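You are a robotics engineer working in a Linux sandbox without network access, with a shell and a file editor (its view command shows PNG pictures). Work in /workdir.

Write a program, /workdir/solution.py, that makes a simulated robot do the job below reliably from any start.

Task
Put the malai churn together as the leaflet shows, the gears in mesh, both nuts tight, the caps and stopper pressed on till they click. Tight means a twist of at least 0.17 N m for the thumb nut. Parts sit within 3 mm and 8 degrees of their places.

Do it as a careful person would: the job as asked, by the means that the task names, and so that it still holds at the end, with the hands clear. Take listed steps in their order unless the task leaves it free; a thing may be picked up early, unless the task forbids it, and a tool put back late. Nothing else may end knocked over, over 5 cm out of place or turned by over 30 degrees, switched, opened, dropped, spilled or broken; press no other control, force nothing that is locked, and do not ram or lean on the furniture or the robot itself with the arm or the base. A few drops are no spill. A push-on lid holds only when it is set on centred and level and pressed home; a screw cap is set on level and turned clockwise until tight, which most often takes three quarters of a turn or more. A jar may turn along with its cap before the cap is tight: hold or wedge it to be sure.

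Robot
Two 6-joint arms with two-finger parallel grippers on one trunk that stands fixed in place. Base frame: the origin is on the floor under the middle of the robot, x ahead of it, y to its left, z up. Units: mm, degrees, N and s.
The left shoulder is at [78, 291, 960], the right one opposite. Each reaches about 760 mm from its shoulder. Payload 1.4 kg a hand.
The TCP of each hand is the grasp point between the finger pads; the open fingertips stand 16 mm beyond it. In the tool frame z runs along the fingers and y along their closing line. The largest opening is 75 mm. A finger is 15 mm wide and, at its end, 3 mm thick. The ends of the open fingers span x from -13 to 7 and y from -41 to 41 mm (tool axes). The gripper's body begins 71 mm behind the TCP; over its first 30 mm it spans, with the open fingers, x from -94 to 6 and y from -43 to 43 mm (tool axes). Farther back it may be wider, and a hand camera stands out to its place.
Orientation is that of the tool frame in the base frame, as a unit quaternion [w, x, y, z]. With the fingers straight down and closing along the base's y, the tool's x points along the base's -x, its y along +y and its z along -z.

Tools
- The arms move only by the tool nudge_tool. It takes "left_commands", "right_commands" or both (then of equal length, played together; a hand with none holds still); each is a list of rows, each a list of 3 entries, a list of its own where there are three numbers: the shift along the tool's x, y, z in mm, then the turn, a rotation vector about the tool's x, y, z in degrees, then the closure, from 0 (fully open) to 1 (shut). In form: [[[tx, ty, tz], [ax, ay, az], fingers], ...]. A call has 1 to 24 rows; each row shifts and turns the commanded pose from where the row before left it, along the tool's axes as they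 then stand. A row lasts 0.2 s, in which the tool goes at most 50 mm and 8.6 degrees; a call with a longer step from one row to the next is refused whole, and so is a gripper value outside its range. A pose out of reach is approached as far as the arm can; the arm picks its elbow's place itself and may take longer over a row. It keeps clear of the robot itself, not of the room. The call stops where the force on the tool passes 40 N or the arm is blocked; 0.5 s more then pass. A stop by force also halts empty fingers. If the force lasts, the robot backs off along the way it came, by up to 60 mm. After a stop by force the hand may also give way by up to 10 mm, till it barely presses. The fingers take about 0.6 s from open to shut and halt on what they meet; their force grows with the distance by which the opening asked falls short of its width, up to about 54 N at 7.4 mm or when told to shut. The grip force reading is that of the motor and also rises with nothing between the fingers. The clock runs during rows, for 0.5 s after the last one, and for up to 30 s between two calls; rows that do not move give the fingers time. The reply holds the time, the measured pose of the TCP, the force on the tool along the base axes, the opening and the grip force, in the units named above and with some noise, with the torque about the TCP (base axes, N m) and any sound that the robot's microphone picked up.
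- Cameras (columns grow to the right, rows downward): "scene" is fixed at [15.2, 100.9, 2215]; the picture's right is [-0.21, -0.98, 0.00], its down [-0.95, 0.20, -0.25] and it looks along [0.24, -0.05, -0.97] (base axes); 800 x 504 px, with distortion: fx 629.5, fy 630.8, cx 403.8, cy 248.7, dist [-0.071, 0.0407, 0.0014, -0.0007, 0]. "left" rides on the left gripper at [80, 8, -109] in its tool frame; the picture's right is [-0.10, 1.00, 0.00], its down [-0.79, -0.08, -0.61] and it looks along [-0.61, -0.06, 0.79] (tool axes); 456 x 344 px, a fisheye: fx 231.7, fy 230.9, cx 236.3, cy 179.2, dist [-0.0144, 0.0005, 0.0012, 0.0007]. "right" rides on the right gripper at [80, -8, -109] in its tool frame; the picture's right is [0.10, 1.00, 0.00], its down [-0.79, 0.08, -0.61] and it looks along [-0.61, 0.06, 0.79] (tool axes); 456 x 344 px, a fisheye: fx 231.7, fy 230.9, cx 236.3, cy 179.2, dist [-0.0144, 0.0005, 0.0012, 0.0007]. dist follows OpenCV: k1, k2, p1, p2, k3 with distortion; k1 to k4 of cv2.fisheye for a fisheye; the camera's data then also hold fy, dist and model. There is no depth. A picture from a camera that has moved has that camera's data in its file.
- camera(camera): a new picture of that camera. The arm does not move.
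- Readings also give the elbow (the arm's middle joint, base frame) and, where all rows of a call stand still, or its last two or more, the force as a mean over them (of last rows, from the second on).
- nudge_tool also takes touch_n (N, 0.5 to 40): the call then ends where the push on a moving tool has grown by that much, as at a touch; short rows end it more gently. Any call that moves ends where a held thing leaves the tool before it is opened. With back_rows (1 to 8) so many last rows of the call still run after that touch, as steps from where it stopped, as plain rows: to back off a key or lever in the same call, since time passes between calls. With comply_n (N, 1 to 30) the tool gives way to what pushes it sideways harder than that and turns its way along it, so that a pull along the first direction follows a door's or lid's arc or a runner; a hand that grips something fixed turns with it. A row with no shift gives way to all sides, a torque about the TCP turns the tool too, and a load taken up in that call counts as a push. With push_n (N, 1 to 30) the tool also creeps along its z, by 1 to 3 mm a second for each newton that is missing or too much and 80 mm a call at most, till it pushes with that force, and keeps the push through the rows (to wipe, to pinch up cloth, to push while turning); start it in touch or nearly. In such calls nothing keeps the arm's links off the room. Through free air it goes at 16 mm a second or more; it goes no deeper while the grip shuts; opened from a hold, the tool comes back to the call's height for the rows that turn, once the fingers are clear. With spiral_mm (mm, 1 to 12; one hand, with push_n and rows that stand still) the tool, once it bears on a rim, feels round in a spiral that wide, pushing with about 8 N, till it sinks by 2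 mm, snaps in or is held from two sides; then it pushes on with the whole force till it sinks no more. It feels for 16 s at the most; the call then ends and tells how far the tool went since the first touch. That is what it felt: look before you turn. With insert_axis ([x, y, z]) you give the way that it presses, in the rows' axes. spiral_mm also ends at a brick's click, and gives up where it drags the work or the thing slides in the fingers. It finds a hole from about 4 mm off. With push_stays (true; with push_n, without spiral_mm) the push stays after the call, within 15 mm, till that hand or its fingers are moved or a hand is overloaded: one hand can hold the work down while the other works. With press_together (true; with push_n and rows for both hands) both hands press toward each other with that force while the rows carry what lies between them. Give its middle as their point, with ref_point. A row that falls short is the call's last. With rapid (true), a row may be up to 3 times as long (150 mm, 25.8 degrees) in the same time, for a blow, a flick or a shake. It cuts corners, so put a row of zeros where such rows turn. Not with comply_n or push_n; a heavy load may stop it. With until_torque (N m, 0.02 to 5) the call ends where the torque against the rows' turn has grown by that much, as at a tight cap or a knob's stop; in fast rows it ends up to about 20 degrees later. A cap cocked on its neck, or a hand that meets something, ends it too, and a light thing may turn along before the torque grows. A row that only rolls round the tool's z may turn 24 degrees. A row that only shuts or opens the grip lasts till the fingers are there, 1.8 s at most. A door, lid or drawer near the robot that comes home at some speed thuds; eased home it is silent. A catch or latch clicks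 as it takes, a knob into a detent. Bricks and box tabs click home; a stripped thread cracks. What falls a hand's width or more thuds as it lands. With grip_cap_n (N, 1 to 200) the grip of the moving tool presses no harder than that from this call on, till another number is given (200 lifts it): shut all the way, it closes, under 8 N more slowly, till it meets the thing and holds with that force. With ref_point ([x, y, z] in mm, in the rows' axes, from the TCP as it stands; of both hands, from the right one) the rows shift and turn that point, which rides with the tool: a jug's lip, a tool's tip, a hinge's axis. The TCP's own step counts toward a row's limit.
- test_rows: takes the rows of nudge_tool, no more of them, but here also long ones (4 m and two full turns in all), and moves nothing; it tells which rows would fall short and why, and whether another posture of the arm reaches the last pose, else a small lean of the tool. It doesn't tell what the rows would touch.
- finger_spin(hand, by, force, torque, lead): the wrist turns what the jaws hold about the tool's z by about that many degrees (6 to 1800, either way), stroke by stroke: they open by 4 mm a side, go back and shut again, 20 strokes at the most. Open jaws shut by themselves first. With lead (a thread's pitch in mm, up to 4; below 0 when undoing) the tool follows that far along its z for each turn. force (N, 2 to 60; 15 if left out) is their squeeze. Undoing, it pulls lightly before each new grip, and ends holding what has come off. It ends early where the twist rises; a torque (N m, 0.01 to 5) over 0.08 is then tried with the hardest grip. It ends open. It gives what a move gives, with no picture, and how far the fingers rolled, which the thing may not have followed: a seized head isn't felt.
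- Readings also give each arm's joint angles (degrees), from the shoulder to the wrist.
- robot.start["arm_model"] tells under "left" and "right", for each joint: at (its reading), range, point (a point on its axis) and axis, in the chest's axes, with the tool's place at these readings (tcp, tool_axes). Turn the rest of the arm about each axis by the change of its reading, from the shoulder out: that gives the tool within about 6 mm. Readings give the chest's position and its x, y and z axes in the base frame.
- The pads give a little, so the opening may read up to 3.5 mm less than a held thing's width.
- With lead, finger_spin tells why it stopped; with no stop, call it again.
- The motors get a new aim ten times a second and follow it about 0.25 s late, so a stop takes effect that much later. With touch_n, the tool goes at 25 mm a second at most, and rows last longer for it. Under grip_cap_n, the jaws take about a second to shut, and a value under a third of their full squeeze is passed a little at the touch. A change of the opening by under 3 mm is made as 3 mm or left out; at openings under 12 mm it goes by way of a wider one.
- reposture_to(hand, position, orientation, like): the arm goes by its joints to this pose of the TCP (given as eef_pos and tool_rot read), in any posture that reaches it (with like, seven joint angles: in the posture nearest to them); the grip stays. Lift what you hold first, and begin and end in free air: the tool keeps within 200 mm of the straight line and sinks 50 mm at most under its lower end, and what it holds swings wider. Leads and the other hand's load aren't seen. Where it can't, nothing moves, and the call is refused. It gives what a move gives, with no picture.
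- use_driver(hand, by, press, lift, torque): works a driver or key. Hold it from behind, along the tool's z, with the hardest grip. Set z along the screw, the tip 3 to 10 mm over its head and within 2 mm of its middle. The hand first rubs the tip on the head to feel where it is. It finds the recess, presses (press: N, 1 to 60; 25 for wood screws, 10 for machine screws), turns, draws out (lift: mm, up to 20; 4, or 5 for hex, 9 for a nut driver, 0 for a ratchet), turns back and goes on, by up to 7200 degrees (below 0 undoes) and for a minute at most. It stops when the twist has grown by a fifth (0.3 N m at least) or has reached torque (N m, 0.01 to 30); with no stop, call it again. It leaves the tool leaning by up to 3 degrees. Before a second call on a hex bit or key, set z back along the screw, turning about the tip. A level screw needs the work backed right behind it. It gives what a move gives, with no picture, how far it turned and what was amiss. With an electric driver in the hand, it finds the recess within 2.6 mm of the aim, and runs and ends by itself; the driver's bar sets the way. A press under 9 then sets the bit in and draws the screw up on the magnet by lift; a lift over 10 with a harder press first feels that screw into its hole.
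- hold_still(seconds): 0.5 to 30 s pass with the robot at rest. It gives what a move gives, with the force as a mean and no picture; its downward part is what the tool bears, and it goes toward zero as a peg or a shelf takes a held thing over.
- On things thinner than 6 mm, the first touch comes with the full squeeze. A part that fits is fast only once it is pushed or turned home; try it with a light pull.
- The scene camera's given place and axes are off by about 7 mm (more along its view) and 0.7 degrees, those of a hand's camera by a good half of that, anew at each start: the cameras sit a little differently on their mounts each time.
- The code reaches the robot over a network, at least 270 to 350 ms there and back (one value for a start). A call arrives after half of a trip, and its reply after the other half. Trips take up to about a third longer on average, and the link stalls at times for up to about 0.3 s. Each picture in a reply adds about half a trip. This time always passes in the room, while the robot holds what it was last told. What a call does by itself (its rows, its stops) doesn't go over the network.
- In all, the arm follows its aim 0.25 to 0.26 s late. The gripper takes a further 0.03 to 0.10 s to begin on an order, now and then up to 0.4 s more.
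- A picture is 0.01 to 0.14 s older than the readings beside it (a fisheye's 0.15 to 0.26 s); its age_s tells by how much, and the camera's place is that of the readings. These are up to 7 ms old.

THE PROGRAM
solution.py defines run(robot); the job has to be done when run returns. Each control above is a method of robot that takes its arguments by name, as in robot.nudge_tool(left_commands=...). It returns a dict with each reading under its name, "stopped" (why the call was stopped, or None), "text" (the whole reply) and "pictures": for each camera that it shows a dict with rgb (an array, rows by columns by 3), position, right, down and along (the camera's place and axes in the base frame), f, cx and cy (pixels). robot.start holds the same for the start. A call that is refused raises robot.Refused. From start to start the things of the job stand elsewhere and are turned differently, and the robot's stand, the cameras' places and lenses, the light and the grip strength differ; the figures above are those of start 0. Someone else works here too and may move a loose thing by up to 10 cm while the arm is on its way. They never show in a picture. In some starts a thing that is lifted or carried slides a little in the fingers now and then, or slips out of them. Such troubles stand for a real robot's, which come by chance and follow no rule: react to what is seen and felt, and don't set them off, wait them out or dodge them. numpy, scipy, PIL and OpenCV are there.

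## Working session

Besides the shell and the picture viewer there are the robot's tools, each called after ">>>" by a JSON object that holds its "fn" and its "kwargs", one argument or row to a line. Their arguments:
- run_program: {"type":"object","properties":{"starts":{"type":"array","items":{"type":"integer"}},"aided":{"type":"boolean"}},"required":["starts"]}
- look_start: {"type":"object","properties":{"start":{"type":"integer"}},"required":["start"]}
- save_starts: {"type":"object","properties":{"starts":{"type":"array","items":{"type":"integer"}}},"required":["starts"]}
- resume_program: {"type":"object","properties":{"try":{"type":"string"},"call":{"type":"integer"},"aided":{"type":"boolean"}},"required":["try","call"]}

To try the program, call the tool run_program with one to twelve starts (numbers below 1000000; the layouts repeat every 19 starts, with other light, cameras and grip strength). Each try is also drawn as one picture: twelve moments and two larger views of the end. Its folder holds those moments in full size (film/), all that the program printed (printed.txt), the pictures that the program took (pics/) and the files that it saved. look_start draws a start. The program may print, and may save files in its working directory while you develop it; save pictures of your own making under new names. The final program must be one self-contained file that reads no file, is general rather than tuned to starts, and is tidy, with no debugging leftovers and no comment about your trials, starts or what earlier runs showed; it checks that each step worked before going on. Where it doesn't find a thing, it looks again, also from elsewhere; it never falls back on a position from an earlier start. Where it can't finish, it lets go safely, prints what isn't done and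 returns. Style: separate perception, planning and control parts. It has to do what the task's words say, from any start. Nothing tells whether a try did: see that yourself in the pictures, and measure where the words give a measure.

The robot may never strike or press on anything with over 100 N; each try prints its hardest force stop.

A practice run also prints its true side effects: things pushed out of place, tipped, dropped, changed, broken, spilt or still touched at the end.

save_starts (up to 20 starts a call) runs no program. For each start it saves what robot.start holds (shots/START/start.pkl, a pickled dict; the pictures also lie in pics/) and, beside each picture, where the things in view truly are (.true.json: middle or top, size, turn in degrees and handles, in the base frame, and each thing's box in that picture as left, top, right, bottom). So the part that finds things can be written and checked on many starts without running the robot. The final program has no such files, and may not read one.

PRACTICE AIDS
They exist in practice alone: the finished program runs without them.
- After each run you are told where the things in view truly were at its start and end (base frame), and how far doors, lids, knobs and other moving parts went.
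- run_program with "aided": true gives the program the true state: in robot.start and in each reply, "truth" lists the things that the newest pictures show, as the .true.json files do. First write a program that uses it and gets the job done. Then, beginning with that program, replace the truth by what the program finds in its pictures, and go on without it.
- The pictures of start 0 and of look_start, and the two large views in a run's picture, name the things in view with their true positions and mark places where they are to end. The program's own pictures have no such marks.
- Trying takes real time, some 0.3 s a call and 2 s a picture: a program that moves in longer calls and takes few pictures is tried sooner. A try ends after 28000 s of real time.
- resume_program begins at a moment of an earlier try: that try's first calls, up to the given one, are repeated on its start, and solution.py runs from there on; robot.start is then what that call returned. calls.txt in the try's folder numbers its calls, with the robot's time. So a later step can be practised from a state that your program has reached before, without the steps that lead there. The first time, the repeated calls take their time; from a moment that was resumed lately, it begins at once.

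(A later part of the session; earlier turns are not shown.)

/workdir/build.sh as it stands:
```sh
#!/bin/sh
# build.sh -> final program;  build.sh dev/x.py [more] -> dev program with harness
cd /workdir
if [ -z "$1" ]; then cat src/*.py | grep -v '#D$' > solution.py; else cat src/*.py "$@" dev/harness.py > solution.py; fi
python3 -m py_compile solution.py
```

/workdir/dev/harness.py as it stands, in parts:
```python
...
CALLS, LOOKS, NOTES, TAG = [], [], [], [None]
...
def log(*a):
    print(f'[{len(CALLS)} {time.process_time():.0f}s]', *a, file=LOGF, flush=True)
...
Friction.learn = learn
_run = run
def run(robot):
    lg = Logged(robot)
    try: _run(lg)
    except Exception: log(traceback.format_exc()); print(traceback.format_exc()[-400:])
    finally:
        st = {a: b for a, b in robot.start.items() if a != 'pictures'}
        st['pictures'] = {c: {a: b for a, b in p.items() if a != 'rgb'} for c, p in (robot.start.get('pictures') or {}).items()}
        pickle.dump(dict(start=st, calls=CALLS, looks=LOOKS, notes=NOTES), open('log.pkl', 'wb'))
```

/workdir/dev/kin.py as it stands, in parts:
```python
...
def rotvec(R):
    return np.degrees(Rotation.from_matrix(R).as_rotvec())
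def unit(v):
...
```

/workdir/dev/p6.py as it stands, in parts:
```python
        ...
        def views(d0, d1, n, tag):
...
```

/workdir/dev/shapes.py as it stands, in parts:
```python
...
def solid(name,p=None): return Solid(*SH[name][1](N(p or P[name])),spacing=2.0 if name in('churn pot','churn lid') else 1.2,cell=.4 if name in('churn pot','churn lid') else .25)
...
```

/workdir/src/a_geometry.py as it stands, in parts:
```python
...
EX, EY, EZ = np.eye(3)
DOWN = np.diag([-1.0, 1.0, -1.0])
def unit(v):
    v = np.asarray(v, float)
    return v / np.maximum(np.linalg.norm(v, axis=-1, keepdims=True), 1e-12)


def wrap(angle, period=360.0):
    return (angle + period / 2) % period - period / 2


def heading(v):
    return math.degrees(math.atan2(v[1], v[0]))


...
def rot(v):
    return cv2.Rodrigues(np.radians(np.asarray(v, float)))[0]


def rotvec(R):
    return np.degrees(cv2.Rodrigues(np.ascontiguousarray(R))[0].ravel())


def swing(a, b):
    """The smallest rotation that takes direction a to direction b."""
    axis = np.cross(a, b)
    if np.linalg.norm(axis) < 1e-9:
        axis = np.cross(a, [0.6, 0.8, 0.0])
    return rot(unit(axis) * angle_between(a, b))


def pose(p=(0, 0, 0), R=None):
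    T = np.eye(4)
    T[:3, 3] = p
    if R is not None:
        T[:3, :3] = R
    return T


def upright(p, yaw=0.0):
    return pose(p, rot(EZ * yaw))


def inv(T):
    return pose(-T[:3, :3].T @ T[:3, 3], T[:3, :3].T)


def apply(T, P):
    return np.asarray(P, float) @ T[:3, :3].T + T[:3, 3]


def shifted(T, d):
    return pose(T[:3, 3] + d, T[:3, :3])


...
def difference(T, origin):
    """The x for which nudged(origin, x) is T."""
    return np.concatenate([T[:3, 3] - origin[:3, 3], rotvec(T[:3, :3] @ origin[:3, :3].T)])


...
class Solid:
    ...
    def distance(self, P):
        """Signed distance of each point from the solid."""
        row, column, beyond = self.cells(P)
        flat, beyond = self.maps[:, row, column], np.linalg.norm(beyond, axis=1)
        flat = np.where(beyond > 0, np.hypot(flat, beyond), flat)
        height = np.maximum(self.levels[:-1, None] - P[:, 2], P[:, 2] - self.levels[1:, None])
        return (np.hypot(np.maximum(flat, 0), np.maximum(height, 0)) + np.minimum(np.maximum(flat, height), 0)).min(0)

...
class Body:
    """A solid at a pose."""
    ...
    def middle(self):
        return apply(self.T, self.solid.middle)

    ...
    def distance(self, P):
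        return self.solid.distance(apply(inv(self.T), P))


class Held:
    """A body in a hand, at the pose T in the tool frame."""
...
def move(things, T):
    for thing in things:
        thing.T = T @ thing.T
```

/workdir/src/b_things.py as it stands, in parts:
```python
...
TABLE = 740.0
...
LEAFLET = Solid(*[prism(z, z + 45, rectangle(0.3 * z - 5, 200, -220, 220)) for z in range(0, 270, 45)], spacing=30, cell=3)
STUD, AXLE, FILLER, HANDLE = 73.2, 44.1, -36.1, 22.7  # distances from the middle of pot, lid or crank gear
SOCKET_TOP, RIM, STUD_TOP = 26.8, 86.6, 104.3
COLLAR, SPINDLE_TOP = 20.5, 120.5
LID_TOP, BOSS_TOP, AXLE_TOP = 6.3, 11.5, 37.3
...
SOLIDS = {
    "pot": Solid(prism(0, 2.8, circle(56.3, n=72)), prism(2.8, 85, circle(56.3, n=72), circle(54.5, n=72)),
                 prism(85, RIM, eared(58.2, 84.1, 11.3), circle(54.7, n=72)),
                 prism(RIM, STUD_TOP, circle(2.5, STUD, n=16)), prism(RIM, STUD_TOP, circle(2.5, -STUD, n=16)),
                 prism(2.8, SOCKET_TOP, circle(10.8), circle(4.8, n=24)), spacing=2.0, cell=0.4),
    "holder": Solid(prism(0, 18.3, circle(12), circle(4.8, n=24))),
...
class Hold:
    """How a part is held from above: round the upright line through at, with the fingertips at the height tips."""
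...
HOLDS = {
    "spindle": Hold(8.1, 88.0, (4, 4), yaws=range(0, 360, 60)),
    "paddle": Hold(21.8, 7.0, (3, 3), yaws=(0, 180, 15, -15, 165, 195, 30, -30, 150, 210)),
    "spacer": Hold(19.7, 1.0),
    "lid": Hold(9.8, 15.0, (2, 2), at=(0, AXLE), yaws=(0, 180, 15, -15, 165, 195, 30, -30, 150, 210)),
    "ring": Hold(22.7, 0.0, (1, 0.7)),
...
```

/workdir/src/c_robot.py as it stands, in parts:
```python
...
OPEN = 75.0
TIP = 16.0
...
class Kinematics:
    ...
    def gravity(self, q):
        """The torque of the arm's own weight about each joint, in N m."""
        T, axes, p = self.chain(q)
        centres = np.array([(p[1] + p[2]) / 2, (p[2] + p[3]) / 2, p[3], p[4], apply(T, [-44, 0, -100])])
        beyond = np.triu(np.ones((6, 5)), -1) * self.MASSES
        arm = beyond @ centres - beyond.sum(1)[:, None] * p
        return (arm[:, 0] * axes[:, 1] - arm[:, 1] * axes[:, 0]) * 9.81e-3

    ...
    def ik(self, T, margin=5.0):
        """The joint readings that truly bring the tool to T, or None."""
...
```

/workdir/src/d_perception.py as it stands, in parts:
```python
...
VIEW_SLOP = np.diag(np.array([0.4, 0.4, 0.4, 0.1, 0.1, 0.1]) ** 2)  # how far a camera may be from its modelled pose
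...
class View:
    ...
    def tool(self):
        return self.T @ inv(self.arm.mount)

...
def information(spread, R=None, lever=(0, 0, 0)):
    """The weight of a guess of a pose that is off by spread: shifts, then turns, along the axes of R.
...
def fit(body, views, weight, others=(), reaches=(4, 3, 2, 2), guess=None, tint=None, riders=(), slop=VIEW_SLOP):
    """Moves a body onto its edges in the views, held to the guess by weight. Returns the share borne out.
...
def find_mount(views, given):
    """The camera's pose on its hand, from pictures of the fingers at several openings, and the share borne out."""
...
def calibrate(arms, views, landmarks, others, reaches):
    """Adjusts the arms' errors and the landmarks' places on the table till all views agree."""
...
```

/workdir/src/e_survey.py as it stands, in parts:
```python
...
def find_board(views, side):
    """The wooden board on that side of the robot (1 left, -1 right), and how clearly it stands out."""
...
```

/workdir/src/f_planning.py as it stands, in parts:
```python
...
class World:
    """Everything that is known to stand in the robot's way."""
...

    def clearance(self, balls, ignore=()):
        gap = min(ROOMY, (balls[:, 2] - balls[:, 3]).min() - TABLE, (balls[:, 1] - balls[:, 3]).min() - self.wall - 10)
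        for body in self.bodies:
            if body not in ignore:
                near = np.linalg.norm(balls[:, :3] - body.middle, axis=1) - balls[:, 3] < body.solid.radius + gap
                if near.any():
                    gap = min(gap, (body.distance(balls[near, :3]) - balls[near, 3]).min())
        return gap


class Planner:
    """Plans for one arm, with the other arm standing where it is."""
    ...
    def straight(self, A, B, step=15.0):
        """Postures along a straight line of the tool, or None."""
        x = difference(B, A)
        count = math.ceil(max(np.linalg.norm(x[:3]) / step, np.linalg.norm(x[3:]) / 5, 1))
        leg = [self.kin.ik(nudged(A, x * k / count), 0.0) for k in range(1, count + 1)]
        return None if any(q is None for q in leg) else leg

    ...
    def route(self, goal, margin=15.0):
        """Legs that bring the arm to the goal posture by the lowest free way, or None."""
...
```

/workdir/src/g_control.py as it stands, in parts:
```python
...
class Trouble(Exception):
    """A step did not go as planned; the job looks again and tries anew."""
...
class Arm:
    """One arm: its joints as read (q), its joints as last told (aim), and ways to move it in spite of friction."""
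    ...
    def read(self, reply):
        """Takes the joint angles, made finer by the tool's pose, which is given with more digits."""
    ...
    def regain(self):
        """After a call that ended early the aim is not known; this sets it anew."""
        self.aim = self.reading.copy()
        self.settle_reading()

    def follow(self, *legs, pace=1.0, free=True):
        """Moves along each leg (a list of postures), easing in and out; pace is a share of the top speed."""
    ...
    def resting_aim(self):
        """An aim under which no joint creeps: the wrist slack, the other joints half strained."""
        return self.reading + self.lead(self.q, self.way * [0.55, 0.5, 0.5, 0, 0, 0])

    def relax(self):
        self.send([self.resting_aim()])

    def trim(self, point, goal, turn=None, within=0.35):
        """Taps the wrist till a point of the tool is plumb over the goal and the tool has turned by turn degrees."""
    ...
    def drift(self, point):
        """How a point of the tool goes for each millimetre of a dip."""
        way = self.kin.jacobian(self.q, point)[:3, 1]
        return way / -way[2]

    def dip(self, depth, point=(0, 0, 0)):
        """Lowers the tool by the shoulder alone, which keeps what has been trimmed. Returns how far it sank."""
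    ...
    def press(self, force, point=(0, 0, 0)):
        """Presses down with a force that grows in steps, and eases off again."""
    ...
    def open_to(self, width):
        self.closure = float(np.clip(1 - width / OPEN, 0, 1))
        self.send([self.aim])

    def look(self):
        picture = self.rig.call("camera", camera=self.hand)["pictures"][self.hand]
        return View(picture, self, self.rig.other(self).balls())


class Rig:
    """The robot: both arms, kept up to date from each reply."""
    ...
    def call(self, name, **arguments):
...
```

```bash
cd /workdir && cat > src/h_job.py <<'E'


# ======================================================================================================
# The job
# ======================================================================================================

class Place:
    """Where a part goes: onto the host at xy and the height z, by way of mouths, each a (host, height of its top)."""

    def __init__(self, part, host, xy, z, mouths, yaws=range(0, 360, 15), drop=0.0, press=0.0):
        self.part, self.host, self.xy, self.z, self.mouths = part, host, xy, z, mouths
        self.yaws, self.drop, self.press = list(yaws), drop, press

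    def seat(self, yaw, above=0.0):
        return self.host.T @ upright((*self.xy, self.z + above), yaw)

    def mouth(self, k, yaw, above=0.0):
        host, top = self.mouths[k]
        return pose(apply(host.T, (*self.xy, top + above)), self.seat(yaw)[:3, :3])


class Job:
    def __init__(self, rig, world):
        self.rig, self.world = rig, world
        self.assembly, self.hosts, self.views = [], {}, []

    def planner(self, arm, **options):
        return Planner(self.world, arm, **options)

    def travel(self, arm, q, margin=15.0):
        legs = None if q is None else self.planner(arm).route(q, margin)
        if legs is None:
            raise Trouble(f"no free way for the {arm.hand} arm")
        arm.follow(*legs)

    def glide(self, arm, T, pace=0.5, free=True):
        leg = self.planner(arm).straight(arm.T, T)
        if leg is None:
            raise Trouble(f"the {arm.hand} arm cannot go straight on")
        arm.follow(leg, pace=pace, free=free)

    def rate(self, planner, T, rise):
        """How well the tool can stand at T and come there from T shifted by rise; None if it can't."""
        q, high, near = (planner.kin.ik(shifted(T, d)) for d in (0 * EZ, rise, 4 * unit(rise)))
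        if q is None or high is None or near is None or planner.clearance(q, False) < -1.2:
            return None
        room = min(planner.clearance(near, False), planner.clearance(high, False))
        limits = planner.kin.limits
        slack = min(np.minimum(p - limits[:, 0], limits[:, 1] - p).min() for p in (q, high))
        return None if room < 1.0 else min(room, 6.0) + min(slack, 20) / 5 - abs(q[5]) / 40 - max(0, 35 - q[2]) / 10

    def choose(self, arm, place):
        part, hold = place.part, HOLDS[place.part.name]
        picker = self.planner(arm, width=hold.width + 12, ignore=[part])
        placer = self.planner(arm, width=hold.width + 8, ignore=[part])
        best, rated = None, {}
        for turn in hold.yaws:
            grip = hold.grip(turn)
            T = part.T @ grip
            first = self.rate(picker, T, -30 * T[:3, 2])
            for yaw in place.yaws if first is not None else ():
                T = place.seat(yaw, place.drop) @ grip
                key = tuple(np.round(T[:3, [0, 3]].ravel(), 2))
                if key not in rated:
                    rated[key] = self.rate(placer, T, place.mouth(0, yaw, 30)[:3, 3] - place.seat(yaw, place.drop)[:3, 3])
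                if rated[key] is not None and (best is None or first + rated[key] > best[0]):
                    best = first + rated[key], grip, yaw
        return best

    def pick(self, arm, part, grip, hold):
        arm.open_to(hold.width + 12)
        T = part.T @ grip
        self.travel(arm, arm.kin.ik(shifted(T, -30 * T[:3, 2])))
        before = part.T
        score = fit(part, [arm.look()], information([4, 4, 0.3, 0.3, 0.3, 8]), self.world.near(part), (7, 5, 3, 2, 2))
        log('pick', part.name, 'score %.2f' % score, difference(part.T, before))  #D
        T = part.T @ grip
        self.glide(arm, shifted(T, EZ * 1.5))
        arm.relax()
        log(' at', difference(arm.T, T))  #D
        arm.trim(EZ * 8, apply(T, EZ * 8), within=1.2)
        for _ in range(5):
            high = arm.T[2, 3] - T[2, 3]
            if high <= hold.slack[1]:
                break
            log(' dip', high, arm.dip(high))  #D
        guess = inv(arm.T) @ part.T
        arm.open_to(0)
        log(' closed', difference(arm.T, T), arm.width, hold.width)  #D
        guess = shifted(guess, -EY * apply(guess, (*hold.at, hold.tips + 4))[1])
        arm.held = Held(part, guess)
        self.glide(arm, shifted(arm.T, EZ * 35), free=False)
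        self.see_held(arm.look(), hold, [2, 0.3, 0.7, 0.6, 2, 3])

    def see_held(self, view, hold, spread):
        held = view.held
        held.body.T = guess = view.tool @ held.T
        lever = guess[:3, :3] @ (*hold.at, hold.tips + 5)
        score = fit(held.body, [view], information(spread, view.tool[:3, :3], lever), reaches=(5, 3, 2, 2), slop=VIEW_SLOP / 10)
        before, held.T = held.T, inv(view.tool) @ held.body.T
        log(' held %.2f' % score, difference(held.T, before), 'now', held.T[:3, 3], rotvec(swing(-EZ, held.T[:3, 2])))  #D
        return score

    def borne_by(self, host):
        return [b for part, h in self.hosts.items() if h is host for b in (part, *self.borne_by(part))]

    def refit(self, body, views, weight, guess, riders=(), reaches=(3, 2, 2)):
        before = body.T
        score = fit(body, views, weight, self.assembly, reaches, guess, riders=riders)
        move([b for b in self.borne_by(body) if b not in riders], body.T @ inv(before))
        return score

    def see_churn(self, view, wide=False):
        named = {b.name: b for b in self.assembly}
        pot, lid, spindle = (named.get(name) for name in ("pot", "lid", "spindle"))
        before = pot.T
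        level = upright((*pot.T[:2, 3], TABLE), heading(pot.T[:3, 0]))
        score = self.refit(pot, [view], information([4, 4, 1, 0.3, 0.3, 4]), level, [lid] if lid else [], (8, 5, 3, 2, 2) if wide else (3, 2, 2))
        move(self.views, pot.T @ inv(before))
        self.views = self.views[-2:] + [view]
        log(' pot %.2f' % score, difference(pot.T, before), pot.T[:3, 3])  #D
        if lid:
            score = self.refit(lid, self.views, information([0.4, 0.4, 0.2, 0.1, 0.1, 0.4]), None)
            log(' lid %.2f' % score, difference(inv(pot.T) @ lid.T, pose()))  #D
        if spindle:
            weight = information([0.4, 0.4, 0.2, 1, 1, 5], None, COLLAR * EZ)
            guess = pose(apply(pot.T, EZ * (SOCKET_TOP - COLLAR)), swing(spindle.T[:3, 2], pot.T[:3, 2]) @ spindle.T[:3, :3])
            score = self.refit(spindle, self.views, weight, guess, reaches=(4, 3, 2, 2))
            log(' spindle %.2f' % score, difference(inv(pot.T) @ spindle.T, pose()), 'top', apply(inv(pot.T) @ spindle.T, EZ * SPINDLE_TOP))  #D

    def enter(self, arm, place, k, yaw):
        hold = HOLDS[place.part.name]
        self.glide(arm, place.mouth(k, yaw, 5) @ inv(arm.held.T), free=False)
        arm.relax()
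        for attempt in range(3):
            view = arm.look()
            self.see_held(view, hold, [0.5, 0.2, 0.3, 0.3, 0.5, 1])
            self.see_churn(view)
            point, mouth, now = arm.held.T[:3, 3], place.mouth(k, yaw), arm.T @ arm.held.T
            gap = now[2, 3] - mouth[2, 3]
            goal = mouth[:3, 3] - arm.drift(point) * gap
            turn = difference(mouth, now)[5] if len(place.yaws) < 12 else 0.0
            log(' hover gap %.1f' % gap, 'miss', (goal - now[:3, 3])[:2], 'turn', difference(mouth, now)[3:])  #D
            if np.linalg.norm((goal - now[:3, 3])[:2]) < 0.5 and abs(turn) < 0.5 or attempt == 2:
                break
            arm.trim(point, goal, turn)
        want = min(6.0, mouth[2, 3] - place.seat(yaw)[2, 3] + 1)
        sank = arm.dip(gap + want, point) - gap
        log(' ENTERED %.1f of %.1f' % (sank, want), arm.force)  #D
        if sank < 2:
            arm.look()
            sank += arm.dip(5, point)
            log(' ENTERED2 %.1f' % sank, arm.force)  #D

    def mount_part(self, arm, place):
        part, hold = place.part, HOLDS[place.part.name]
        plan = self.choose(arm, place)
        if plan is None:
            raise Trouble(f"no way to take the {part.name}")
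        _, grip, yaw = plan
        self.pick(arm, part, grip, hold)
        self.travel(arm, arm.kin.ik(place.mouth(0, yaw, 28) @ inv(arm.held.T)))
        view = arm.look()
        self.see_held(view, hold, [1, 0.2, 1, 0.3, 1.5, 1])
        self.see_churn(view, True)
        for k in range(len(place.mouths)):
            self.enter(arm, place, k, yaw)
        self.glide(arm, place.seat(yaw, place.drop - 2) @ inv(arm.held.T), 0.3, False)
        log(' DOWN', difference(arm.T @ arm.held.T, place.seat(yaw)), arm.force)  #D
        if place.press:
            arm.look()
            for force in (8, 16, place.press):
                arm.press(force)
                log(' PRESSED', difference(arm.T @ arm.held.T, place.seat(yaw)), arm.force)  #D
        arm.look()
        if part.name == "nut":
            self.tighten(arm, place, yaw)
        arm.relax()
        arm.held = None
        arm.open_to(hold.width + 8)
        part.T = place.seat(yaw)
        self.assembly.append(part)
        self.hosts[part] = place.host
        self.glide(arm, shifted(arm.T, EZ * (place.mouth(0, yaw, 22)[2, 3] - part.T[2, 3])), free=False)
        self.views = []
        view = arm.look()
        self.see_churn(view, True)
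        before = part.T
        score = self.refit(part, [view], information([0.5, 0.5, 4, 0.5, 0.5, 4]), None, reaches=(6, 4, 3, 2, 2))
        log('PLACED', part.name, '%.2f' % score, difference(part.T, before))  #D

    def tighten(self, arm, place, yaw):
        for k in range(2):
            reply = self.rig.call("finger_spin", hand=arm.hand, by=900, force=15, torque=0.25, lead=1.0)
            log(' SPIN', reply["stopped"], reply["text"][-700:])  #D
            arm.regain()
            arm.look()
        arm.closure = 1 - arm.width / OPEN
E
python3 - <<'E'
p='/workdir/src/f_planning.py'; s=open(p).read()
s=s.replace('''    def clearance(self, balls, ignore=()):''','''    def near(self, body):
        """The other bodies that may hide some of this one."""
        return [b for b in self.bodies[1:] if b is not body and b.distance(body.middle[None])[0] < body.solid.radius + 30]

    def clearance(self, balls, ignore=()):''')
open(p,'w').write(s)
p='/workdir/src/b_things.py'; s=open(p).read()
s=s.replace('''    "spindle": Hold(''','''    "pot": Hold(2.5, 68.0, (3, 3)),
    "spindle": Hold(''')
open(p,'w').write(s)
E
cat > dev/common.py <<'E'


SURVEY = [(300, 310, 965, 0, -8), (370, 330, 960, 40, 5), (300, 320, 965, 90, -5), (400, 300, 960, -25, 15), (330, 170, 965, -20, -6),
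          (400, 130, 965, -85, 5), (270, 90, 975, -50, 10), (290, 250, 965, -100, -12)]
PARK = (260, 335, 1000, 10, 0)
AB = {'churn pot':'pot','churn spindle':'spindle','churn paddle':'paddle','paddle spacer':'spacer','churn lid':'lid','brass bush':'bush','small gear':'gear','thrust ring':'ring','crank gear':'crank','axle cap':'axle cap','spindle cap':'spindle cap','filler stopper':'stopper','thumb nut':'nut'}
def station(arm, x, y, z, yaw, lean):
    s = 1 if arm.hand == 'left' else -1
    return arm.kin.ik(pose([x, s * y, z], rot(EZ * s * yaw) @ rot(-EY * lean) @ DOWN))
def setup(robot):
    rig = Rig(robot); world = World(); views = []
    for arm in rig.arms: arm.follow([station(arm, *PARK)])
    for arm in rig.arms:
        TAG[0] = 'mount'; vs = []
        arm.follow([station(arm, 330, 300, 960, 0, 10)])
        for w in (20, 48, 75): arm.open_to(w); vs.append(arm.look())
        arm.mount, sc = find_mount(vs, arm.mount); log('mount', sc)
        TAG[0] = 'survey'
        for st in SURVEY:
            arm.follow([station(arm, *st)]); views.append(arm.look())
        arm.follow([station(arm, *PARK)])
    TAG[0] = None
    boards = [find_board([v for v in views if v.arm is arm], side)[0] for arm, side in zip(rig.arms, (1, -1))]
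    log('cal', calibrate(rig.arms, views, boards, boards, (25, 18, 12, 8, 5, 3, 3, 2, 2)))
    world.bodies += boards
    parts = []
    for t in robot.start['truth']:
        if t['name'] not in AB: continue
        n = AB[t['name']]; z = 750 if t['foot_top_z'][0] > 745 else 740; best = []
        for dy in {'gear': [90], 'crank': [0, 180], 'spindle': [30]}.get(n, [0]):
            b = Body(n, SOLIDS[n], upright(t['centre'][:2] + [z], t['yaw'] + dy)); b.odd = t.get('tilt', 0)
            best.append((fit(b, views, information([1, 1, .3, .3, .3, 2]), boards, (3, 2)), b))
        parts.append(max(best, key=lambda b: b[0])[1])
    world.bodies += parts
    pot = [p for p in parts if p.name == 'pot'][0]; sp = [p for p in parts if p.name == 'spindle'][0]
    world.bodies.append(Body('holder', SOLIDS['holder'], sp.T.copy()))
    world.wall = pot.T[1, 3] - 605
    for dy in (-100, 100): world.bodies.append(Body('leaf', LEAFLET, upright([pot.T[0, 3] + 180, pot.T[1, 3] + dy, 740], 0)))
    return rig, world, parts
E
cat > dev/m2.py <<'E'
def run(robot):
    rig, world, parts = setup(robot)
    job = Job(rig, world); left, right = rig.arms
    P = lambda n, k=0: sorted([p for p in parts if p.name == n], key=lambda p: (p.odd, p.T[0, 3]))[k]
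    pot, spindle, lid = P('pot'), P('spindle'), P('lid')
    job.assembly.append(pot)
    if pot.T[0, 3] > 400:
        hold = HOLDS['pot']; goal = upright((360, np.clip(pot.T[1, 3], -10, 20), TABLE), heading(pot.T[:3, 0]) + wrap(-45 - heading(pot.T[:3, 0]), 180)); best = []
        pl = job.planner(left, width=24, ignore=[pot])
        for a in (60, 90, 120, -60, -90, -120):
            for f in (90, -90):
                g = upright((0, 0, 0), a) @ pose((55.4, 0, hold.tips + TIP), rot(EZ * f) @ DOWN)
                r = [job.rate(pl, T @ g, 40 * EZ) for T in (pot.T, goal)]
                if None not in r: best.append((sum(r), g))
        g = max(best, key=lambda b: b[0])[1]
        left.open_to(24); job.travel(left, left.kin.ik(shifted(pot.T @ g, 40 * EZ))); job.see_churn(left.look(), True)
        job.glide(left, pot.T @ g); left.open_to(0); log('pot held', left.width)
        left.held = Held(pot, inv(left.T) @ pot.T); left.burden = 2.0
        T = shifted(left.T, 30 * EZ); job.glide(left, T, free=False); log('up', difference(left.T, T), left.force); left.look()
        T = shifted(goal @ inv(left.held.T), 30 * EZ); job.glide(left, T, free=False); log('over', difference(left.T, T), left.force)
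        T = shifted(goal @ inv(left.held.T), 15 * EZ); job.glide(left, T, free=False); log('down', difference(left.T, T), left.force)
        left.burden = 0; job.glide(left, goal @ inv(left.held.T), .3, False); left.relax(); pot.T = left.T @ left.held.T; left.held = None
        left.open_to(24); job.glide(left, shifted(left.T, 45 * EZ)); job.views = []; job.see_churn(left.look(), True)
    on = [(spindle, SPINDLE_TOP)]; O = (0, 0); six = range(0, 360, 60)
    steps = [(left, Place(spindle, pot, O, SOCKET_TOP - COLLAR, [(pot, SOCKET_TOP)], (0, 180))),
             (left, Place(P('paddle'), spindle, O, 24.7, on, (0, 180), 12)),
             (left, Place(P('spacer'), spindle, O, 43, on, drop=6)),
             (left, Place(P('paddle', 1), spindle, O, 51, on, (60, 240), 4)),
             (left, Place(lid, pot, O, RIM, on + [(pot, STUD_TOP)], (0, 180))),
             (right, Place(P('ring'), lid, (0, AXLE), BOSS_TOP, [(lid, AXLE_TOP)], drop=4)),
             (right, Place(P('bush'), lid, O, 0.1, on + [(lid, LID_TOP)], press=25)),
             (right, Place(P('stopper'), lid, (0, FILLER), 0.3, [(lid, LID_TOP)], press=25)),
             (right, Place(P('crank'), lid, (0, AXLE), BOSS_TOP + 4, [(lid, AXLE_TOP)], (0,), 2)),
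             (right, Place(P('gear'), spindle, O, 94.3, on, six, 2)),
             (right, Place(P('spindle cap'), spindle, O, 112.4, on, press=25)),
             (right, Place(P('axle cap'), lid, (0, AXLE), 28.2, [(lid, AXLE_TOP)], press=25)),
             (right, Place(P('nut'), pot, (STUD, 0), RIM + LID_TOP + 6, [(pot, STUD_TOP)])),
             (right, Place(P('nut', 1), pot, (-STUD, 0), RIM + LID_TOP + 6, [(pot, STUD_TOP)]))]
    last = left
    for arm, place in steps:
        if place.part.odd > 2: log('skip', place.part.name); continue
        if arm is not last: job.travel(last, station(last, *PARK)); last = arm
        TAG[0] = place.part.name; log('=====', place.part.name)
        try: job.mount_part(arm, place)
        except Trouble as e:
            log('TROUBLE', e)
            if arm.held: break
        log('truth', [(t['centre'], t['yaw'], t.get('tilt'), t['foot_top_z']) for k, v in robot.truth.items() if AB.get(k) in (place.part.name, 'pot') for t in v])
E
./build.sh dev/common.py dev/m2.py && echo ok
```

```text
ok
```

>>> {"fn": "run_program", "kwargs": {
  "starts": [4,13],
  "aided": true
}}

```text
start 4: the program ran to its end; ended at 166 s after 97 calls; force stops 0; side effects: ch paddle1 is still touched; picture: runs/014_start4/film.png
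truly, at the start (base frame, mm): churn pot middle [396.0, 43.0, 792.0], turned -43.0 degrees; churn spindle middle [337.0, 266.0, 810.0], turned -90.0 degrees; churn paddle middle [262.0, 431.0, 751.0], turned 116.0 degrees; churn paddle middle [347.0, 431.0, 759.0], turned 88.0 degrees; paddle spacer middle [422.0, 455.0, 754.0], turned 98.0 degrees; churn lid middle [494.0, 337.0, 769.0], turned -90.0 degrees; brass bush middle [405.0, -334.0, 757.0], turned 164.0 degrees; small gear middle [410.0, -198.0, 759.0], turned 94.0 degrees; thrust ring middle [474.0, -279.0, 752.0], turned 29.0 degrees; crank gear middle [549.0, -227.0, 771.0], turned -113.0 degrees; axle cap middle [263.0, -317.0, 747.0], turned -82.0 degrees; spindle cap middle [382.0, -257.0, 757.0], turned -89.0 degrees; filler stopper middle [322.0, -334.0, 758.0], turned -152.0 degrees; thumb nut middle [313.0, -215.0, 757.0], turned 119.0 degrees; thumb nut middle [419.0, -291.0, 757.0], turned -160.0 degrees; gear board middle [422.0, -244.0, 745.0], turned -89.0 degrees
truly, at the end (base frame, mm): churn pot middle [396.0, 43.0, 792.0], turned -43.0 degrees; churn spindle middle [397.0, 45.0, 806.0], turned -73.0 degrees; churn paddle middle [262.0, 431.0, 751.0], turned 116.0 degrees; churn paddle middle [392.0, 47.0, 875.0], turned -49.0 degrees; paddle spacer middle [422.0, 455.0, 754.0], turned 98.0 degrees; churn lid middle [494.0, 337.0, 769.0], turned -90.0 degrees; brass bush middle [405.0, -334.0, 757.0], turned 164.0 degrees; small gear middle [410.0, -198.0, 759.0], turned 94.0 degrees; thrust ring middle [474.0, -279.0, 752.0], turned 29.0 degrees; crank gear middle [549.0, -227.0, 771.0], turned -113.0 degrees; axle cap middle [263.0, -317.0, 747.0], turned -82.0 degrees; spindle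 cap middle [382.0, -257.0, 757.0], turned -89.0 degrees; filler stopper middle [322.0, -334.0, 758.0], turned -152.0 degrees; thumb nut middle [313.0, -215.0, 757.0], turned 119.0 degrees; thumb nut middle [419.0, -291.0, 757.0], turned -160.0 degrees; churn leaflet middle [690.0, 115.0, 873.0], turned -88.0 degrees
1, in call
    reply = getattr(self.robot, name)(**arguments)
  File "solution.py", line 1420, in f
    r = getattr(s.robot, name)(**kw); s.note(r)
           ~~~~~~~~~~~~^^
Refused: row 3 steps farther than a row can; nothing moved

start 13: the program ran to its end; ended at 174 s after 97 calls; force stops 0; side effects: none; picture: runs/014_start13/film.png
truly, at the start (base frame, mm): churn pot middle [490.0, 30.0, 792.0], turned -22.0 degrees; churn spindle middle [398.0, 278.0, 810.0], turned -98.0 degrees; churn paddle middle [389.0, 436.0, 759.0], turned 41.0 degrees; churn paddle middle [460.0, 355.0, 759.0], turned -98.0 degrees; paddle spacer middle [497.0, 232.0, 754.0], turned -30.0 degrees; churn lid middle [580.0, 430.0, 769.0], turned -103.0 degrees; brass bush middle [541.0, -198.0, 757.0], turned -61.0 degrees; small gear middle [459.0, -326.0, 759.0], turned 176.0 degrees; thrust ring middle [475.0, -239.0, 752.0], turned -123.0 degrees; crank gear middle [635.0, -189.0, 771.0], turned -63.0 degrees; axle cap middle [377.0, -276.0, 747.0], turned -111.0 degrees; spindle cap middle [472.0, -191.0, 757.0], turned -90.0 degrees; filler stopper middle [561.0, -272.0, 758.0], turned 171.0 degrees; thumb nut middle [408.0, -232.0, 757.0], turned -14.0 degrees; thumb nut middle [658.0, -329.0, 757.0], turned 34.0 degrees; paddle board middle [496.0, 336.0, 754.0], turned -98.0 degrees
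truly, at the end (base frame, mm): churn pot middle [369.0, 34.0, 792.0], turned -41.0 degrees; churn spindle middle [369.0, 34.0, 806.0], turned -71.0 degrees; churn paddle middle [389.0, 436.0, 759.0], turned 41.0 degrees; churn paddle middle [460.0, 355.0, 759.0], turned -98.0 degrees; paddle spacer middle [497.0, 232.0, 754.0], turned -30.0 degrees; churn lid middle [580.0, 430.0, 769.0], turned -103.0 degrees; brass bush middle [541.0, -198.0, 757.0], turned -61.0 degrees; small gear middle [459.0, -326.0, 759.0], turned 176.0 degrees; thrust ring middle [475.0, -239.0, 752.0], turned -123.0 degrees; crank gear middle [635.0, -189.0, 771.0], turned -63.0 degrees; axle cap middle [377.0, -276.0, 747.0], turned -111.0 degrees; spindle cap middle [472.0, -191.0, 757.0], turned -90.0 degrees; filler stopper middle [561.0, -272.0, 758.0], turned 171.0 degrees; thumb nut middle [408.0, -232.0, 757.0], turned -14.0 degrees; thumb nut middle [658.0, -329.0, 757.0], turned 34.0 degrees; paddle board middle [496.0, 336.0, 754.0], turned -98.0 degrees
 <genexpr>
    q, high, near = (planner.kin.ik(shifted(T, d)) for d in (0 * EZ, rise, 4 * unit(rise)))
                     ~~~~~~~~~~~~~~^^^^^^^^^^^^^^^
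  File "solution.py", line 455, in ik
    pitch, side, roll = math.atan2(R[0, 2], R[2, 2]), -math.asin(R[1, 2]), math.atan2(R[1, 0], R[1, 1])
                                                       ~~~~~~~~~^^^^^^^^^
ValueError: math domain error
```

```bash
cd /workdir; cut -c1-220 runs/014_start4/log.txt | head -75; echo; cut -c1-220 runs/014_start13/log.txt | head -60
```

```text
[9 0s] mount 0.9309596085120179
[33 1s] mount 0.8959460887538925
[50 2s] cal 0.7855213678087776
[50 3s] ===== spindle
[53 3s] pick spindle score 0.52 [ 1.16 -0.56  0.07  0.16 -0.15  0.22]
[55 3s]  at [ 0.31 -0.25  1.77 -0.17 -0.15  0.13]
[56 3s]  closed [ 0.31 -0.06  1.77 -0.15 -0.15  0.14] 6.8 8.1
[58 3s]  held 0.60 [-0.57 -0.08 -0.43  0.09 -0.03 -1.06] now [  0.02   0.19 105.34] [-0.07  0.13  0.  ]
[60 3s]  held 0.55 [ 0.62  0.03 -0.52  0.03  0.13  0.11] now [  0.64   0.22 104.82] [-0.04  0.26 -0.  ]
[60 3s]  pot 0.71 [-0.29 -1.31 -0.14 -0.63  0.18 -0.14] [394.79  41.42 739.73]
[63 3s]  held 0.52 [ 0.02  0.11  0.01 -0.03  0.01  0.03] now [  0.66   0.33 104.84] [-0.07  0.27 -0.  ]
[63 3s]  pot 0.68 [ 0.27 -0.37 -0.29 -0.   -0.02 -0.04] [395.06  41.06 739.44]
[63 3s]  hover gap 3.8 miss [ 1.94 -2.67] turn [-0.19 -0.02  0.34]
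[64 3s]    trim [ 1.94 -2.67] [-0.48 -0.21  0.34] [-0.75 -0.12  0.08] [-0.02 -0.    0.02] [1.7 1.7 1.2]
[65 3s]    trim [-1.56  0.04] [ 0.24 -0.15  0.24] [0.2  0.04 0.12] [0.01 0.   0.04] [1.43 1.8  1.45]
[66 3s]    trim [-0.39 -0.72] [ 0.   -0.16  0.13] [-0.03 -0.17  0.  ] [ 0.01 -0.01  0.14] [1.47 1.98 1.57]
[67 3s]    trim [ 0.65 -0.4 ] [-0.11  0.02  0.13] [-0.33  0.03 -0.01] [ 0.   -0.02  0.21] [1.47 1.97 1.57]
[68 3s]  held 0.50 [-0.22 -0.   -0.04 -0.   -0.1   0.19] now [  0.44   0.33 104.8 ] [-0.07  0.17  0.  ]
[68 3s]  pot 0.68 [ 0.35 -0.47  0.12  0.01 -0.13 -0.11] [395.41  40.59 739.56]
[68 3s]  hover gap 2.0 miss [-0.57 -0.26] turn [0.25 0.27 0.22]
[69 3s]    trim [-0.57 -0.26] [ 0.08 -0.09  0.22] [-0.01 -0.13  0.  ] [-0.01  0.03  0.19] [1.25 1.97 1.57]
[70 3s]    trim [ 0.75 -0.49] [-0.13  0.02  0.21] [-0.11  0.06 -0.01] [-0.03  0.01  0.21] [1.35 1.93 1.57]
[71 3s]    trim [ 1.14 -1.34] [-0.26 -0.09  0.19] [-0.43 -0.16  0.01] [ 0.02 -0.03  0.06] [1.37 1.93 1.57]
[72 3s]    trim [-0.26  0.59] [0.11 0.1  0.21] [0.02 0.26 0.  ] [ 0.    0.03 -0.  ] [1.2  1.86 1.57]
[73 3s]    trim [-0.7  -0.51] [ 0.07 -0.15  0.2 ] [-0.01 -0.15 -0.  ] [-0.01  0.03  0.01] [1.29 1.71 1.57]
[74 3s]  held 0.47 [ 0.05 -0.12 -0.04  0.12  0.07  0.04] now [  0.49   0.2  104.76] [ 0.05  0.24 -0.  ]
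[74 3s]  pot 0.68 [ 0.26 -0.33  0.19  0.07  0.15  0.07] [395.67  40.26 739.75]
[74 3s]  hover gap -0.7 miss [-1.    0.43] turn [0.55 0.32 0.32]
[75 3s]  ENTERED 5.6 of 6.0 [-1.2  0.6  2.2]
[76 3s]  DOWN [-1.42  1.13  1.13  0.25  0.27 -0.04] [ 2.5 -0.8  6.2]
[81 3s]  pot 0.70 [-0.99  1.04 -0.78 -0.3  -0.02 -0.09] [394.67  41.3  738.98]
[81 3s]  spindle 0.57 [-0.17  0.18  6.33  0.31  0.39 -4.24] top [  0.64  -0.5  126.82]
[81 3s] PLACED spindle 0.58 [-0.13  0.01  1.88  0.04 -0.3  -1.54]
[81 3s] truth [([396.0, 43.0, 792.0], -43.0, 0, [740.0, 844.0]), ([395.0, 43.0, 806.0], -74.0, 0, [746.0, 866.0])]
[81 3s] ===== paddle
[85 3s] pick paddle score 0.77 [ 0.64  0.95 -0.03 -0.12  0.47  0.17]
[87 3s]  at [-1.3  -1.13  0.46 -0.18  0.08  0.14]
[88 3s]    trim [1.31 1.15] [-0.39  0.12  0.  ] [-0.39  0.   -0.13] [ 0.02 -0.05  0.04] [1.37 1.71 1.57]
[89 3s]  closed [-0.21 -0.61  0.37 -0.01 -0.21 -0.02] 20.1 21.8
[91 3s]  held 0.74 [-0.22  0.02 -0.14 -0.27 -0.29  0.26] now [-0.68  0.07 23.21] [-0.51 -0.2  -0.  ]
[93 3s]  held 0.68 [-0.24 -0.08  0.16  0.49 -0.67  0.1 ] now [-0.93 -0.02 23.37] [-0.01 -0.88 -0.  ]
[93 4s]  pot 0.71 [-0.7   0.77  0.21  0.79  0.02  0.89] [393.97  42.07 739.18]
[93 4s]  spindle 0.31 [-0.12 -0.04  6.33  0.05  0.49 -7.53] top [ -0.13  -3.82 111.22]
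[96 4s]  held 0.69 [ 0.05 -0.07 -0.15  0.26 -0.77 -0.63] now [-0.88 -0.09 23.22] [ 0.23 -1.64  0.  ]
[96 4s]  pot 0.70 [ 0.86 -0.01 -0.01  0.06  0.22  0.1 ] [394.83  42.07 739.18]
[96 4s]  spindle 0.10 [-0.15  0.37  6.28  0.    0.    0.  ] top [-3157.67 -1016.7    358.51]
[96 4s]  hover gap -255.3 miss [-3058.4   1408.79] turn [0. 0. 0.]
[96 4s] Traceback (most recent call last):
  File "solution.py", line 1438, in run
    try: _run(lg)
         ~~~~^^^^
  File "solution.py", line 1400, in run
    try: job.mount_part(arm, place)
         ~~~~~~~~~~~~~~^^^^^^^^^^^^
  File "solution.py", line 1286, in mount_part
    self.enter(arm, place, k, yaw)
    ~~~~~~~~~~^^^^^^^^^^^^^^^^^^^^
  File "solution.py", line 1265, in enter
    arm.trim(point, goal, turn)
    ~~~~~~~~^^^^^^^^^^^^^^^^^^^
  File "solution.py", line 1060, in trim
    self.send([rest + [0, 0, 0, *tap], rest + [0, 0, 0, *(way * np.abs(steps) / 2)]])
    ~~~~~~~~~^^^^^^^^^^^^^^^^^^^^^^^^^^^^^^^^^^^^^^^^^^^^^^^^^^^^^^^^^^^^^^^^^^^^^^^^
  File "solution.py", line 1005, in send
    reply = self.rig.call("nudge_tool", **{self.hand + "_commands": rows[k:k + 24]}, **options)
  File "solution.py", line 1111, in call
    reply = getattr(self.robot, name)(**arguments)
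  File "solution.py", line 1420, in f
    r = getattr(s.robot, name)(**kw); s.note(r)
           ~~~~~~~~~~~~^^
Refused: row 3 steps farther than a row can; nothing moved

[9 0s] mount 0.9009019304991812
[33 1s] mount 0.8801498205168783
[50 2s] cal 0.6884481596955309
[53 3s]  pot 0.65 [ 2.6  -1.93  0.2  -0.13 -0.03  0.43] [491.74  27.   740.  ]
[55 3s] pot held 5.6
[56 3s] up [ -3.55  10.75 -12.06   3.14   0.59   0.08] [ -5.7   2.3 -13.8]
[58 3s] over [  1.72  10.25 -19.98   3.93  -0.13   0.01] [  9.9  -6.2 -12.7]
[59 3s] down [ 3.05 11.61 -7.35  3.52 -0.87 -0.25] [ 8.1 -4.7 -8.6]
[64 3s]  pot 0.30 [ 1.44 -2.73  1.14 -2.09  0.35  1.42] [366.93  34.12 739.24]
[64 3s] ===== spindle
[67 3s] pick spindle score 0.63 [ 0.43 -1.07  0.05  0.07  0.07 -1.93]
[69 3s]  at [-0.02  1.81  2.23  0.12 -0.13 -0.1 ]
[70 3s]    trim [ 0.   -1.82] [-0.08 -0.58  0.05] [ 0.01 -0.98  0.04] [-0.03 -0.09  0.05] [1.7 1.7 1.2]
[71 3s]  closed [-0.47 -0.54  1.9  -0.69 -0.06 -0.07] 7.2 8.1
[73 3s]  held 0.63 [-0.12 -0.42 -0.25  0.2  -0.   -0.42] now [  1.72   0.13 105.63] [-0.14  0.78  0.  ]
[76 3s]  held 0.54 [ 0.24 -0.2  -0.13  0.14  0.1   0.34] now [  1.97  -0.07 105.49] [-0.01  0.88  0.  ]
[76 3s]  pot 0.72 [ 0.66 -1.56  0.62 -0.68  0.88  1.52] [367.58  32.56 739.86]
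[79 3s]  held 0.45 [ 0.19  0.22  0.01 -0.1   0.07  0.21] now [  2.16   0.15 105.5 ] [-0.11  0.96 -0.  ]
[79 3s]  pot 0.68 [ 0.11 -0.5   0.21 -0.04  0.03 -0.08] [367.69  32.05 740.07]
[79 3s]  hover gap 1.3 miss [ 4.48 -4.85] turn [-0.55 -0.78 -0.16]
[80 3s]    trim [ 4.48 -4.85] [-1.08 -0.14 -0.15] [-1.72 -0.27 -0.  ] [-0.03  0.01  0.25] [1.7 1.4 1.2]
[81 3s]    trim [-1.09  1.71] [ 0.32  0.08 -0.19] [ 0.43  0.06 -0.08] [-0.01 -0.04  0.07] [1.7  1.27 1.2 ]
[82 3s]    trim [ 0.76 -0.52] [-0.15  0.01 -0.11] [-0.22 -0.02  0.  ] [-0.02  0.04 -0.05] [1.59 1.29 1.2 ]
[83 3s]    trim [-0.39  0.47] [ 0.1  -0.   -0.13] [0.01 0.   0.  ] [0.   0.01 0.02] [1.52 1.29 1.2 ]
[84 3s]    trim [-0.21  0.3 ] [ 0.06 -0.01 -0.13] [-0.03  0.01 -0.  ] [-0.   -0.    0.28] [1.61 1.29 1.2 ]
[85 3s]    trim [ 1.04 -0.96] [-0.23 -0.02 -0.13] [-0.37 -0.   -0.01] [-0.02  0.02  0.04] [1.7  1.29 1.2 ]
[86 3s]    trim [-0.47  0.23] [ 0.08 -0.05 -0.14] [ 0.   -0.12  0.04] [ 0.    0.01 -0.  ] [1.56 1.29 1.2 ]
[87 3s]  held 0.52 [-0.05 -0.   -0.02  0.02  0.   -0.05] now [  2.11   0.14 105.49] [-0.09  0.96 -0.  ]
[87 3s]  pot 0.68 [ 0.02 -0.21 -0.12 -0.23 -0.17  0.08] [367.71  31.84 739.95]
[87 3s]  hover gap -2.5 miss [-1.46  1.81] turn [ 0.33 -0.29 -0.16]
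[88 3s]    trim [-1.46  1.81] [ 0.38  0.05 -0.16] [ 0.15  0.06 -0.04] [0.02 0.01 0.02] [1.64 1.22 1.2 ]
[89 3s]    trim [-0.76  0.92] [ 0.19  0.02 -0.1 ] [ 0.13 -0.05  0.03] [-0.05  0.    0.06] [1.86 1.21 1.2 ]
[90 3s]  held 0.54 [ 0.29  0.11  0.01 -0.05  0.17 -0.27] now [  2.4    0.26 105.5 ] [-0.14  1.13  0.  ]
[90 3s]  pot 0.69 [ 0.2   0.01 -0.24 -0.11 -0.09  0.32] [367.92  31.85 739.72]
[90 3s]  hover gap -2.4 miss [ 0.34 -0.12] turn [-0.18 -0.74 -0.12]
[91 3s]  ENTERED 8.1 of 6.0 [-4.5  2.8 -0.7]
[92 3s]  DOWN [ 0.02  0.56  1.12 -0.07 -0.12  0.28] [ 7.5 -6.1  1.2]
[97 3s]  pot 0.72 [ 0.6   1.44  0.58  0.3  -0.09  0.76] [368.51  33.3  740.29]
[97 3s]  spindle 0.19 [-0.15  0.19  6.32  0.58  0.33 -1.53] top [ -7.56  32.96 144.79]
[97 3s] PLACED spindle 0.00 [ 1.10e+12  2.20e+12 -7.47e+02  0.00e+00  0.00e+00  0.00e+00]
[97 3s] truth [([369.0, 34.0, 792.0], -41.0, 0, [740.0, 844.0]), ([369.0, 34.0, 806.0], -71.0, 0, [746.0, 866.0])]
[97 3s] ===== paddle
[97 3s] Traceback (most recent call last):
  File "solution.py", line 1438, in run
    try: _run(lg)
         ~~~~^^^^
  File "solution.py", line 1400, in run
    try: job.mount_part(arm, place)
         ~~~~~~~~~~~~~~^^^^^^^^^^^^
  File "solution.py", line 1276, in mount_part
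    plan = self.choose(arm, place)
  File "solution.py", line 1184, in choose
    rated[key] = self.rate(placer, T, place.mouth(0, yaw, 30)[:3, 3] - place.seat(yaw, place.drop)[:3, 3])
                 ~~~~~~~~~^^^^^^^^^^^^^^^^^^^^^^^^^^^^^^^^^^^^^^^^^^^^^^^^^^^^^^^^^^^^^^^^^^^^^^^^^^^^^^^^
  File "solution.py", line 1163, in rate
    q, high, near = (planner.kin.ik(shifted(T, d)) for d in (0 * EZ, rise, 4 * unit(rise)))
    ^^^^^^^^^^^^^
  File "solution.py", line 1163, in <genexpr>
    q, high, near = (planner.kin.ik(shifted(T, d)) for d in (0 * EZ, rise, 4 * unit(rise)))
                     ~~~~~~~~~~~~~~^^^^^^^^^^^^^^^
```

```bash
cd /workdir && python3 - <<'E'
p='/workdir/src/a_geometry.py'; s=open(p).read()
s=s.replace('''    for thing in things:
        thing.T = T @ thing.T''','''    T = pose(T[:3, 3], rot(rotvec(T[:3, :3])))
    for thing in things:
        thing.T = T @ thing.T''')
s=s.replace('''def rotvec(R):
    return np.degrees(cv2.Rodrigues(np.ascontiguousarray(R))[0].ravel())''','''def rotvec(R):
    return np.degrees(Rotation.from_matrix(R).as_rotvec())''')
s=s.replace('''    return pose(-T[:3, :3].T @ T[:3, 3], T[:3, :3].T)''','''    return np.linalg.inv(T)''')
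s=s.replace('''    T = pose(T[:3, 3], rot(rotvec(T[:3, :3])))
''','')
s=s.replace('''    return np.degrees(Rotation.from_matrix(R).as_rotvec())''','''    return np.degrees(cv2.Rodrigues(np.ascontiguousarray(R))[0].ravel())''')
open(p,'w').write(s)
p='/workdir/src/g_control.py'; s=open(p).read()
s=s.replace("self.way * [0.55, 0.5, 0.5, 0, 0, 0]","self.way * [0.55, 0.15, 0.0, 0, 0, 0]")
open(p,'w').write(s)
p='/workdir/dev/harness.py'; s=open(p).read()
s=s.replace("_run = run\n","""SENDS = []
_send = Arm.send
def send(self, aims, **o):
    rec = dict(hand=self.hand, by=sys._getframe(1).f_code.co_name, call=len(CALLS), aim0=self.aim.copy(), r0=self.reading.copy(), q0=self.q.copy(), aims=np.array(aims), way=self.way.copy(),
               held=self.held.body.name if self.held else None, burden=self.burden, terms=self.friction.terms.copy(), goal=sys._getframe(1).f_locals.get('last'), load=self.kin.gravity(self.q))
    try: return _send(self, aims, **o)
    finally: rec.update(r1=self.reading.copy(), q1=self.q.copy(), load1=self.kin.gravity(self.q), force=self.force.copy()); SENDS.append(rec)
Arm.send = send
_run = run
""").replace("notes=NOTES)","notes=NOTES, sends=SENDS)").replace("print(traceback.format_exc()[-400:])","print(traceback.format_exc()[-150:])")
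open(p,'w').write(s)
p='/workdir/dev/m2.py'; s=open(p).read()
s=s.replace("left.burden = 2.0","left.burden = 8.0")
open(p,'w').write(s)
E
./build.sh dev/common.py dev/m2.py && echo ok
```

```text
ok
```

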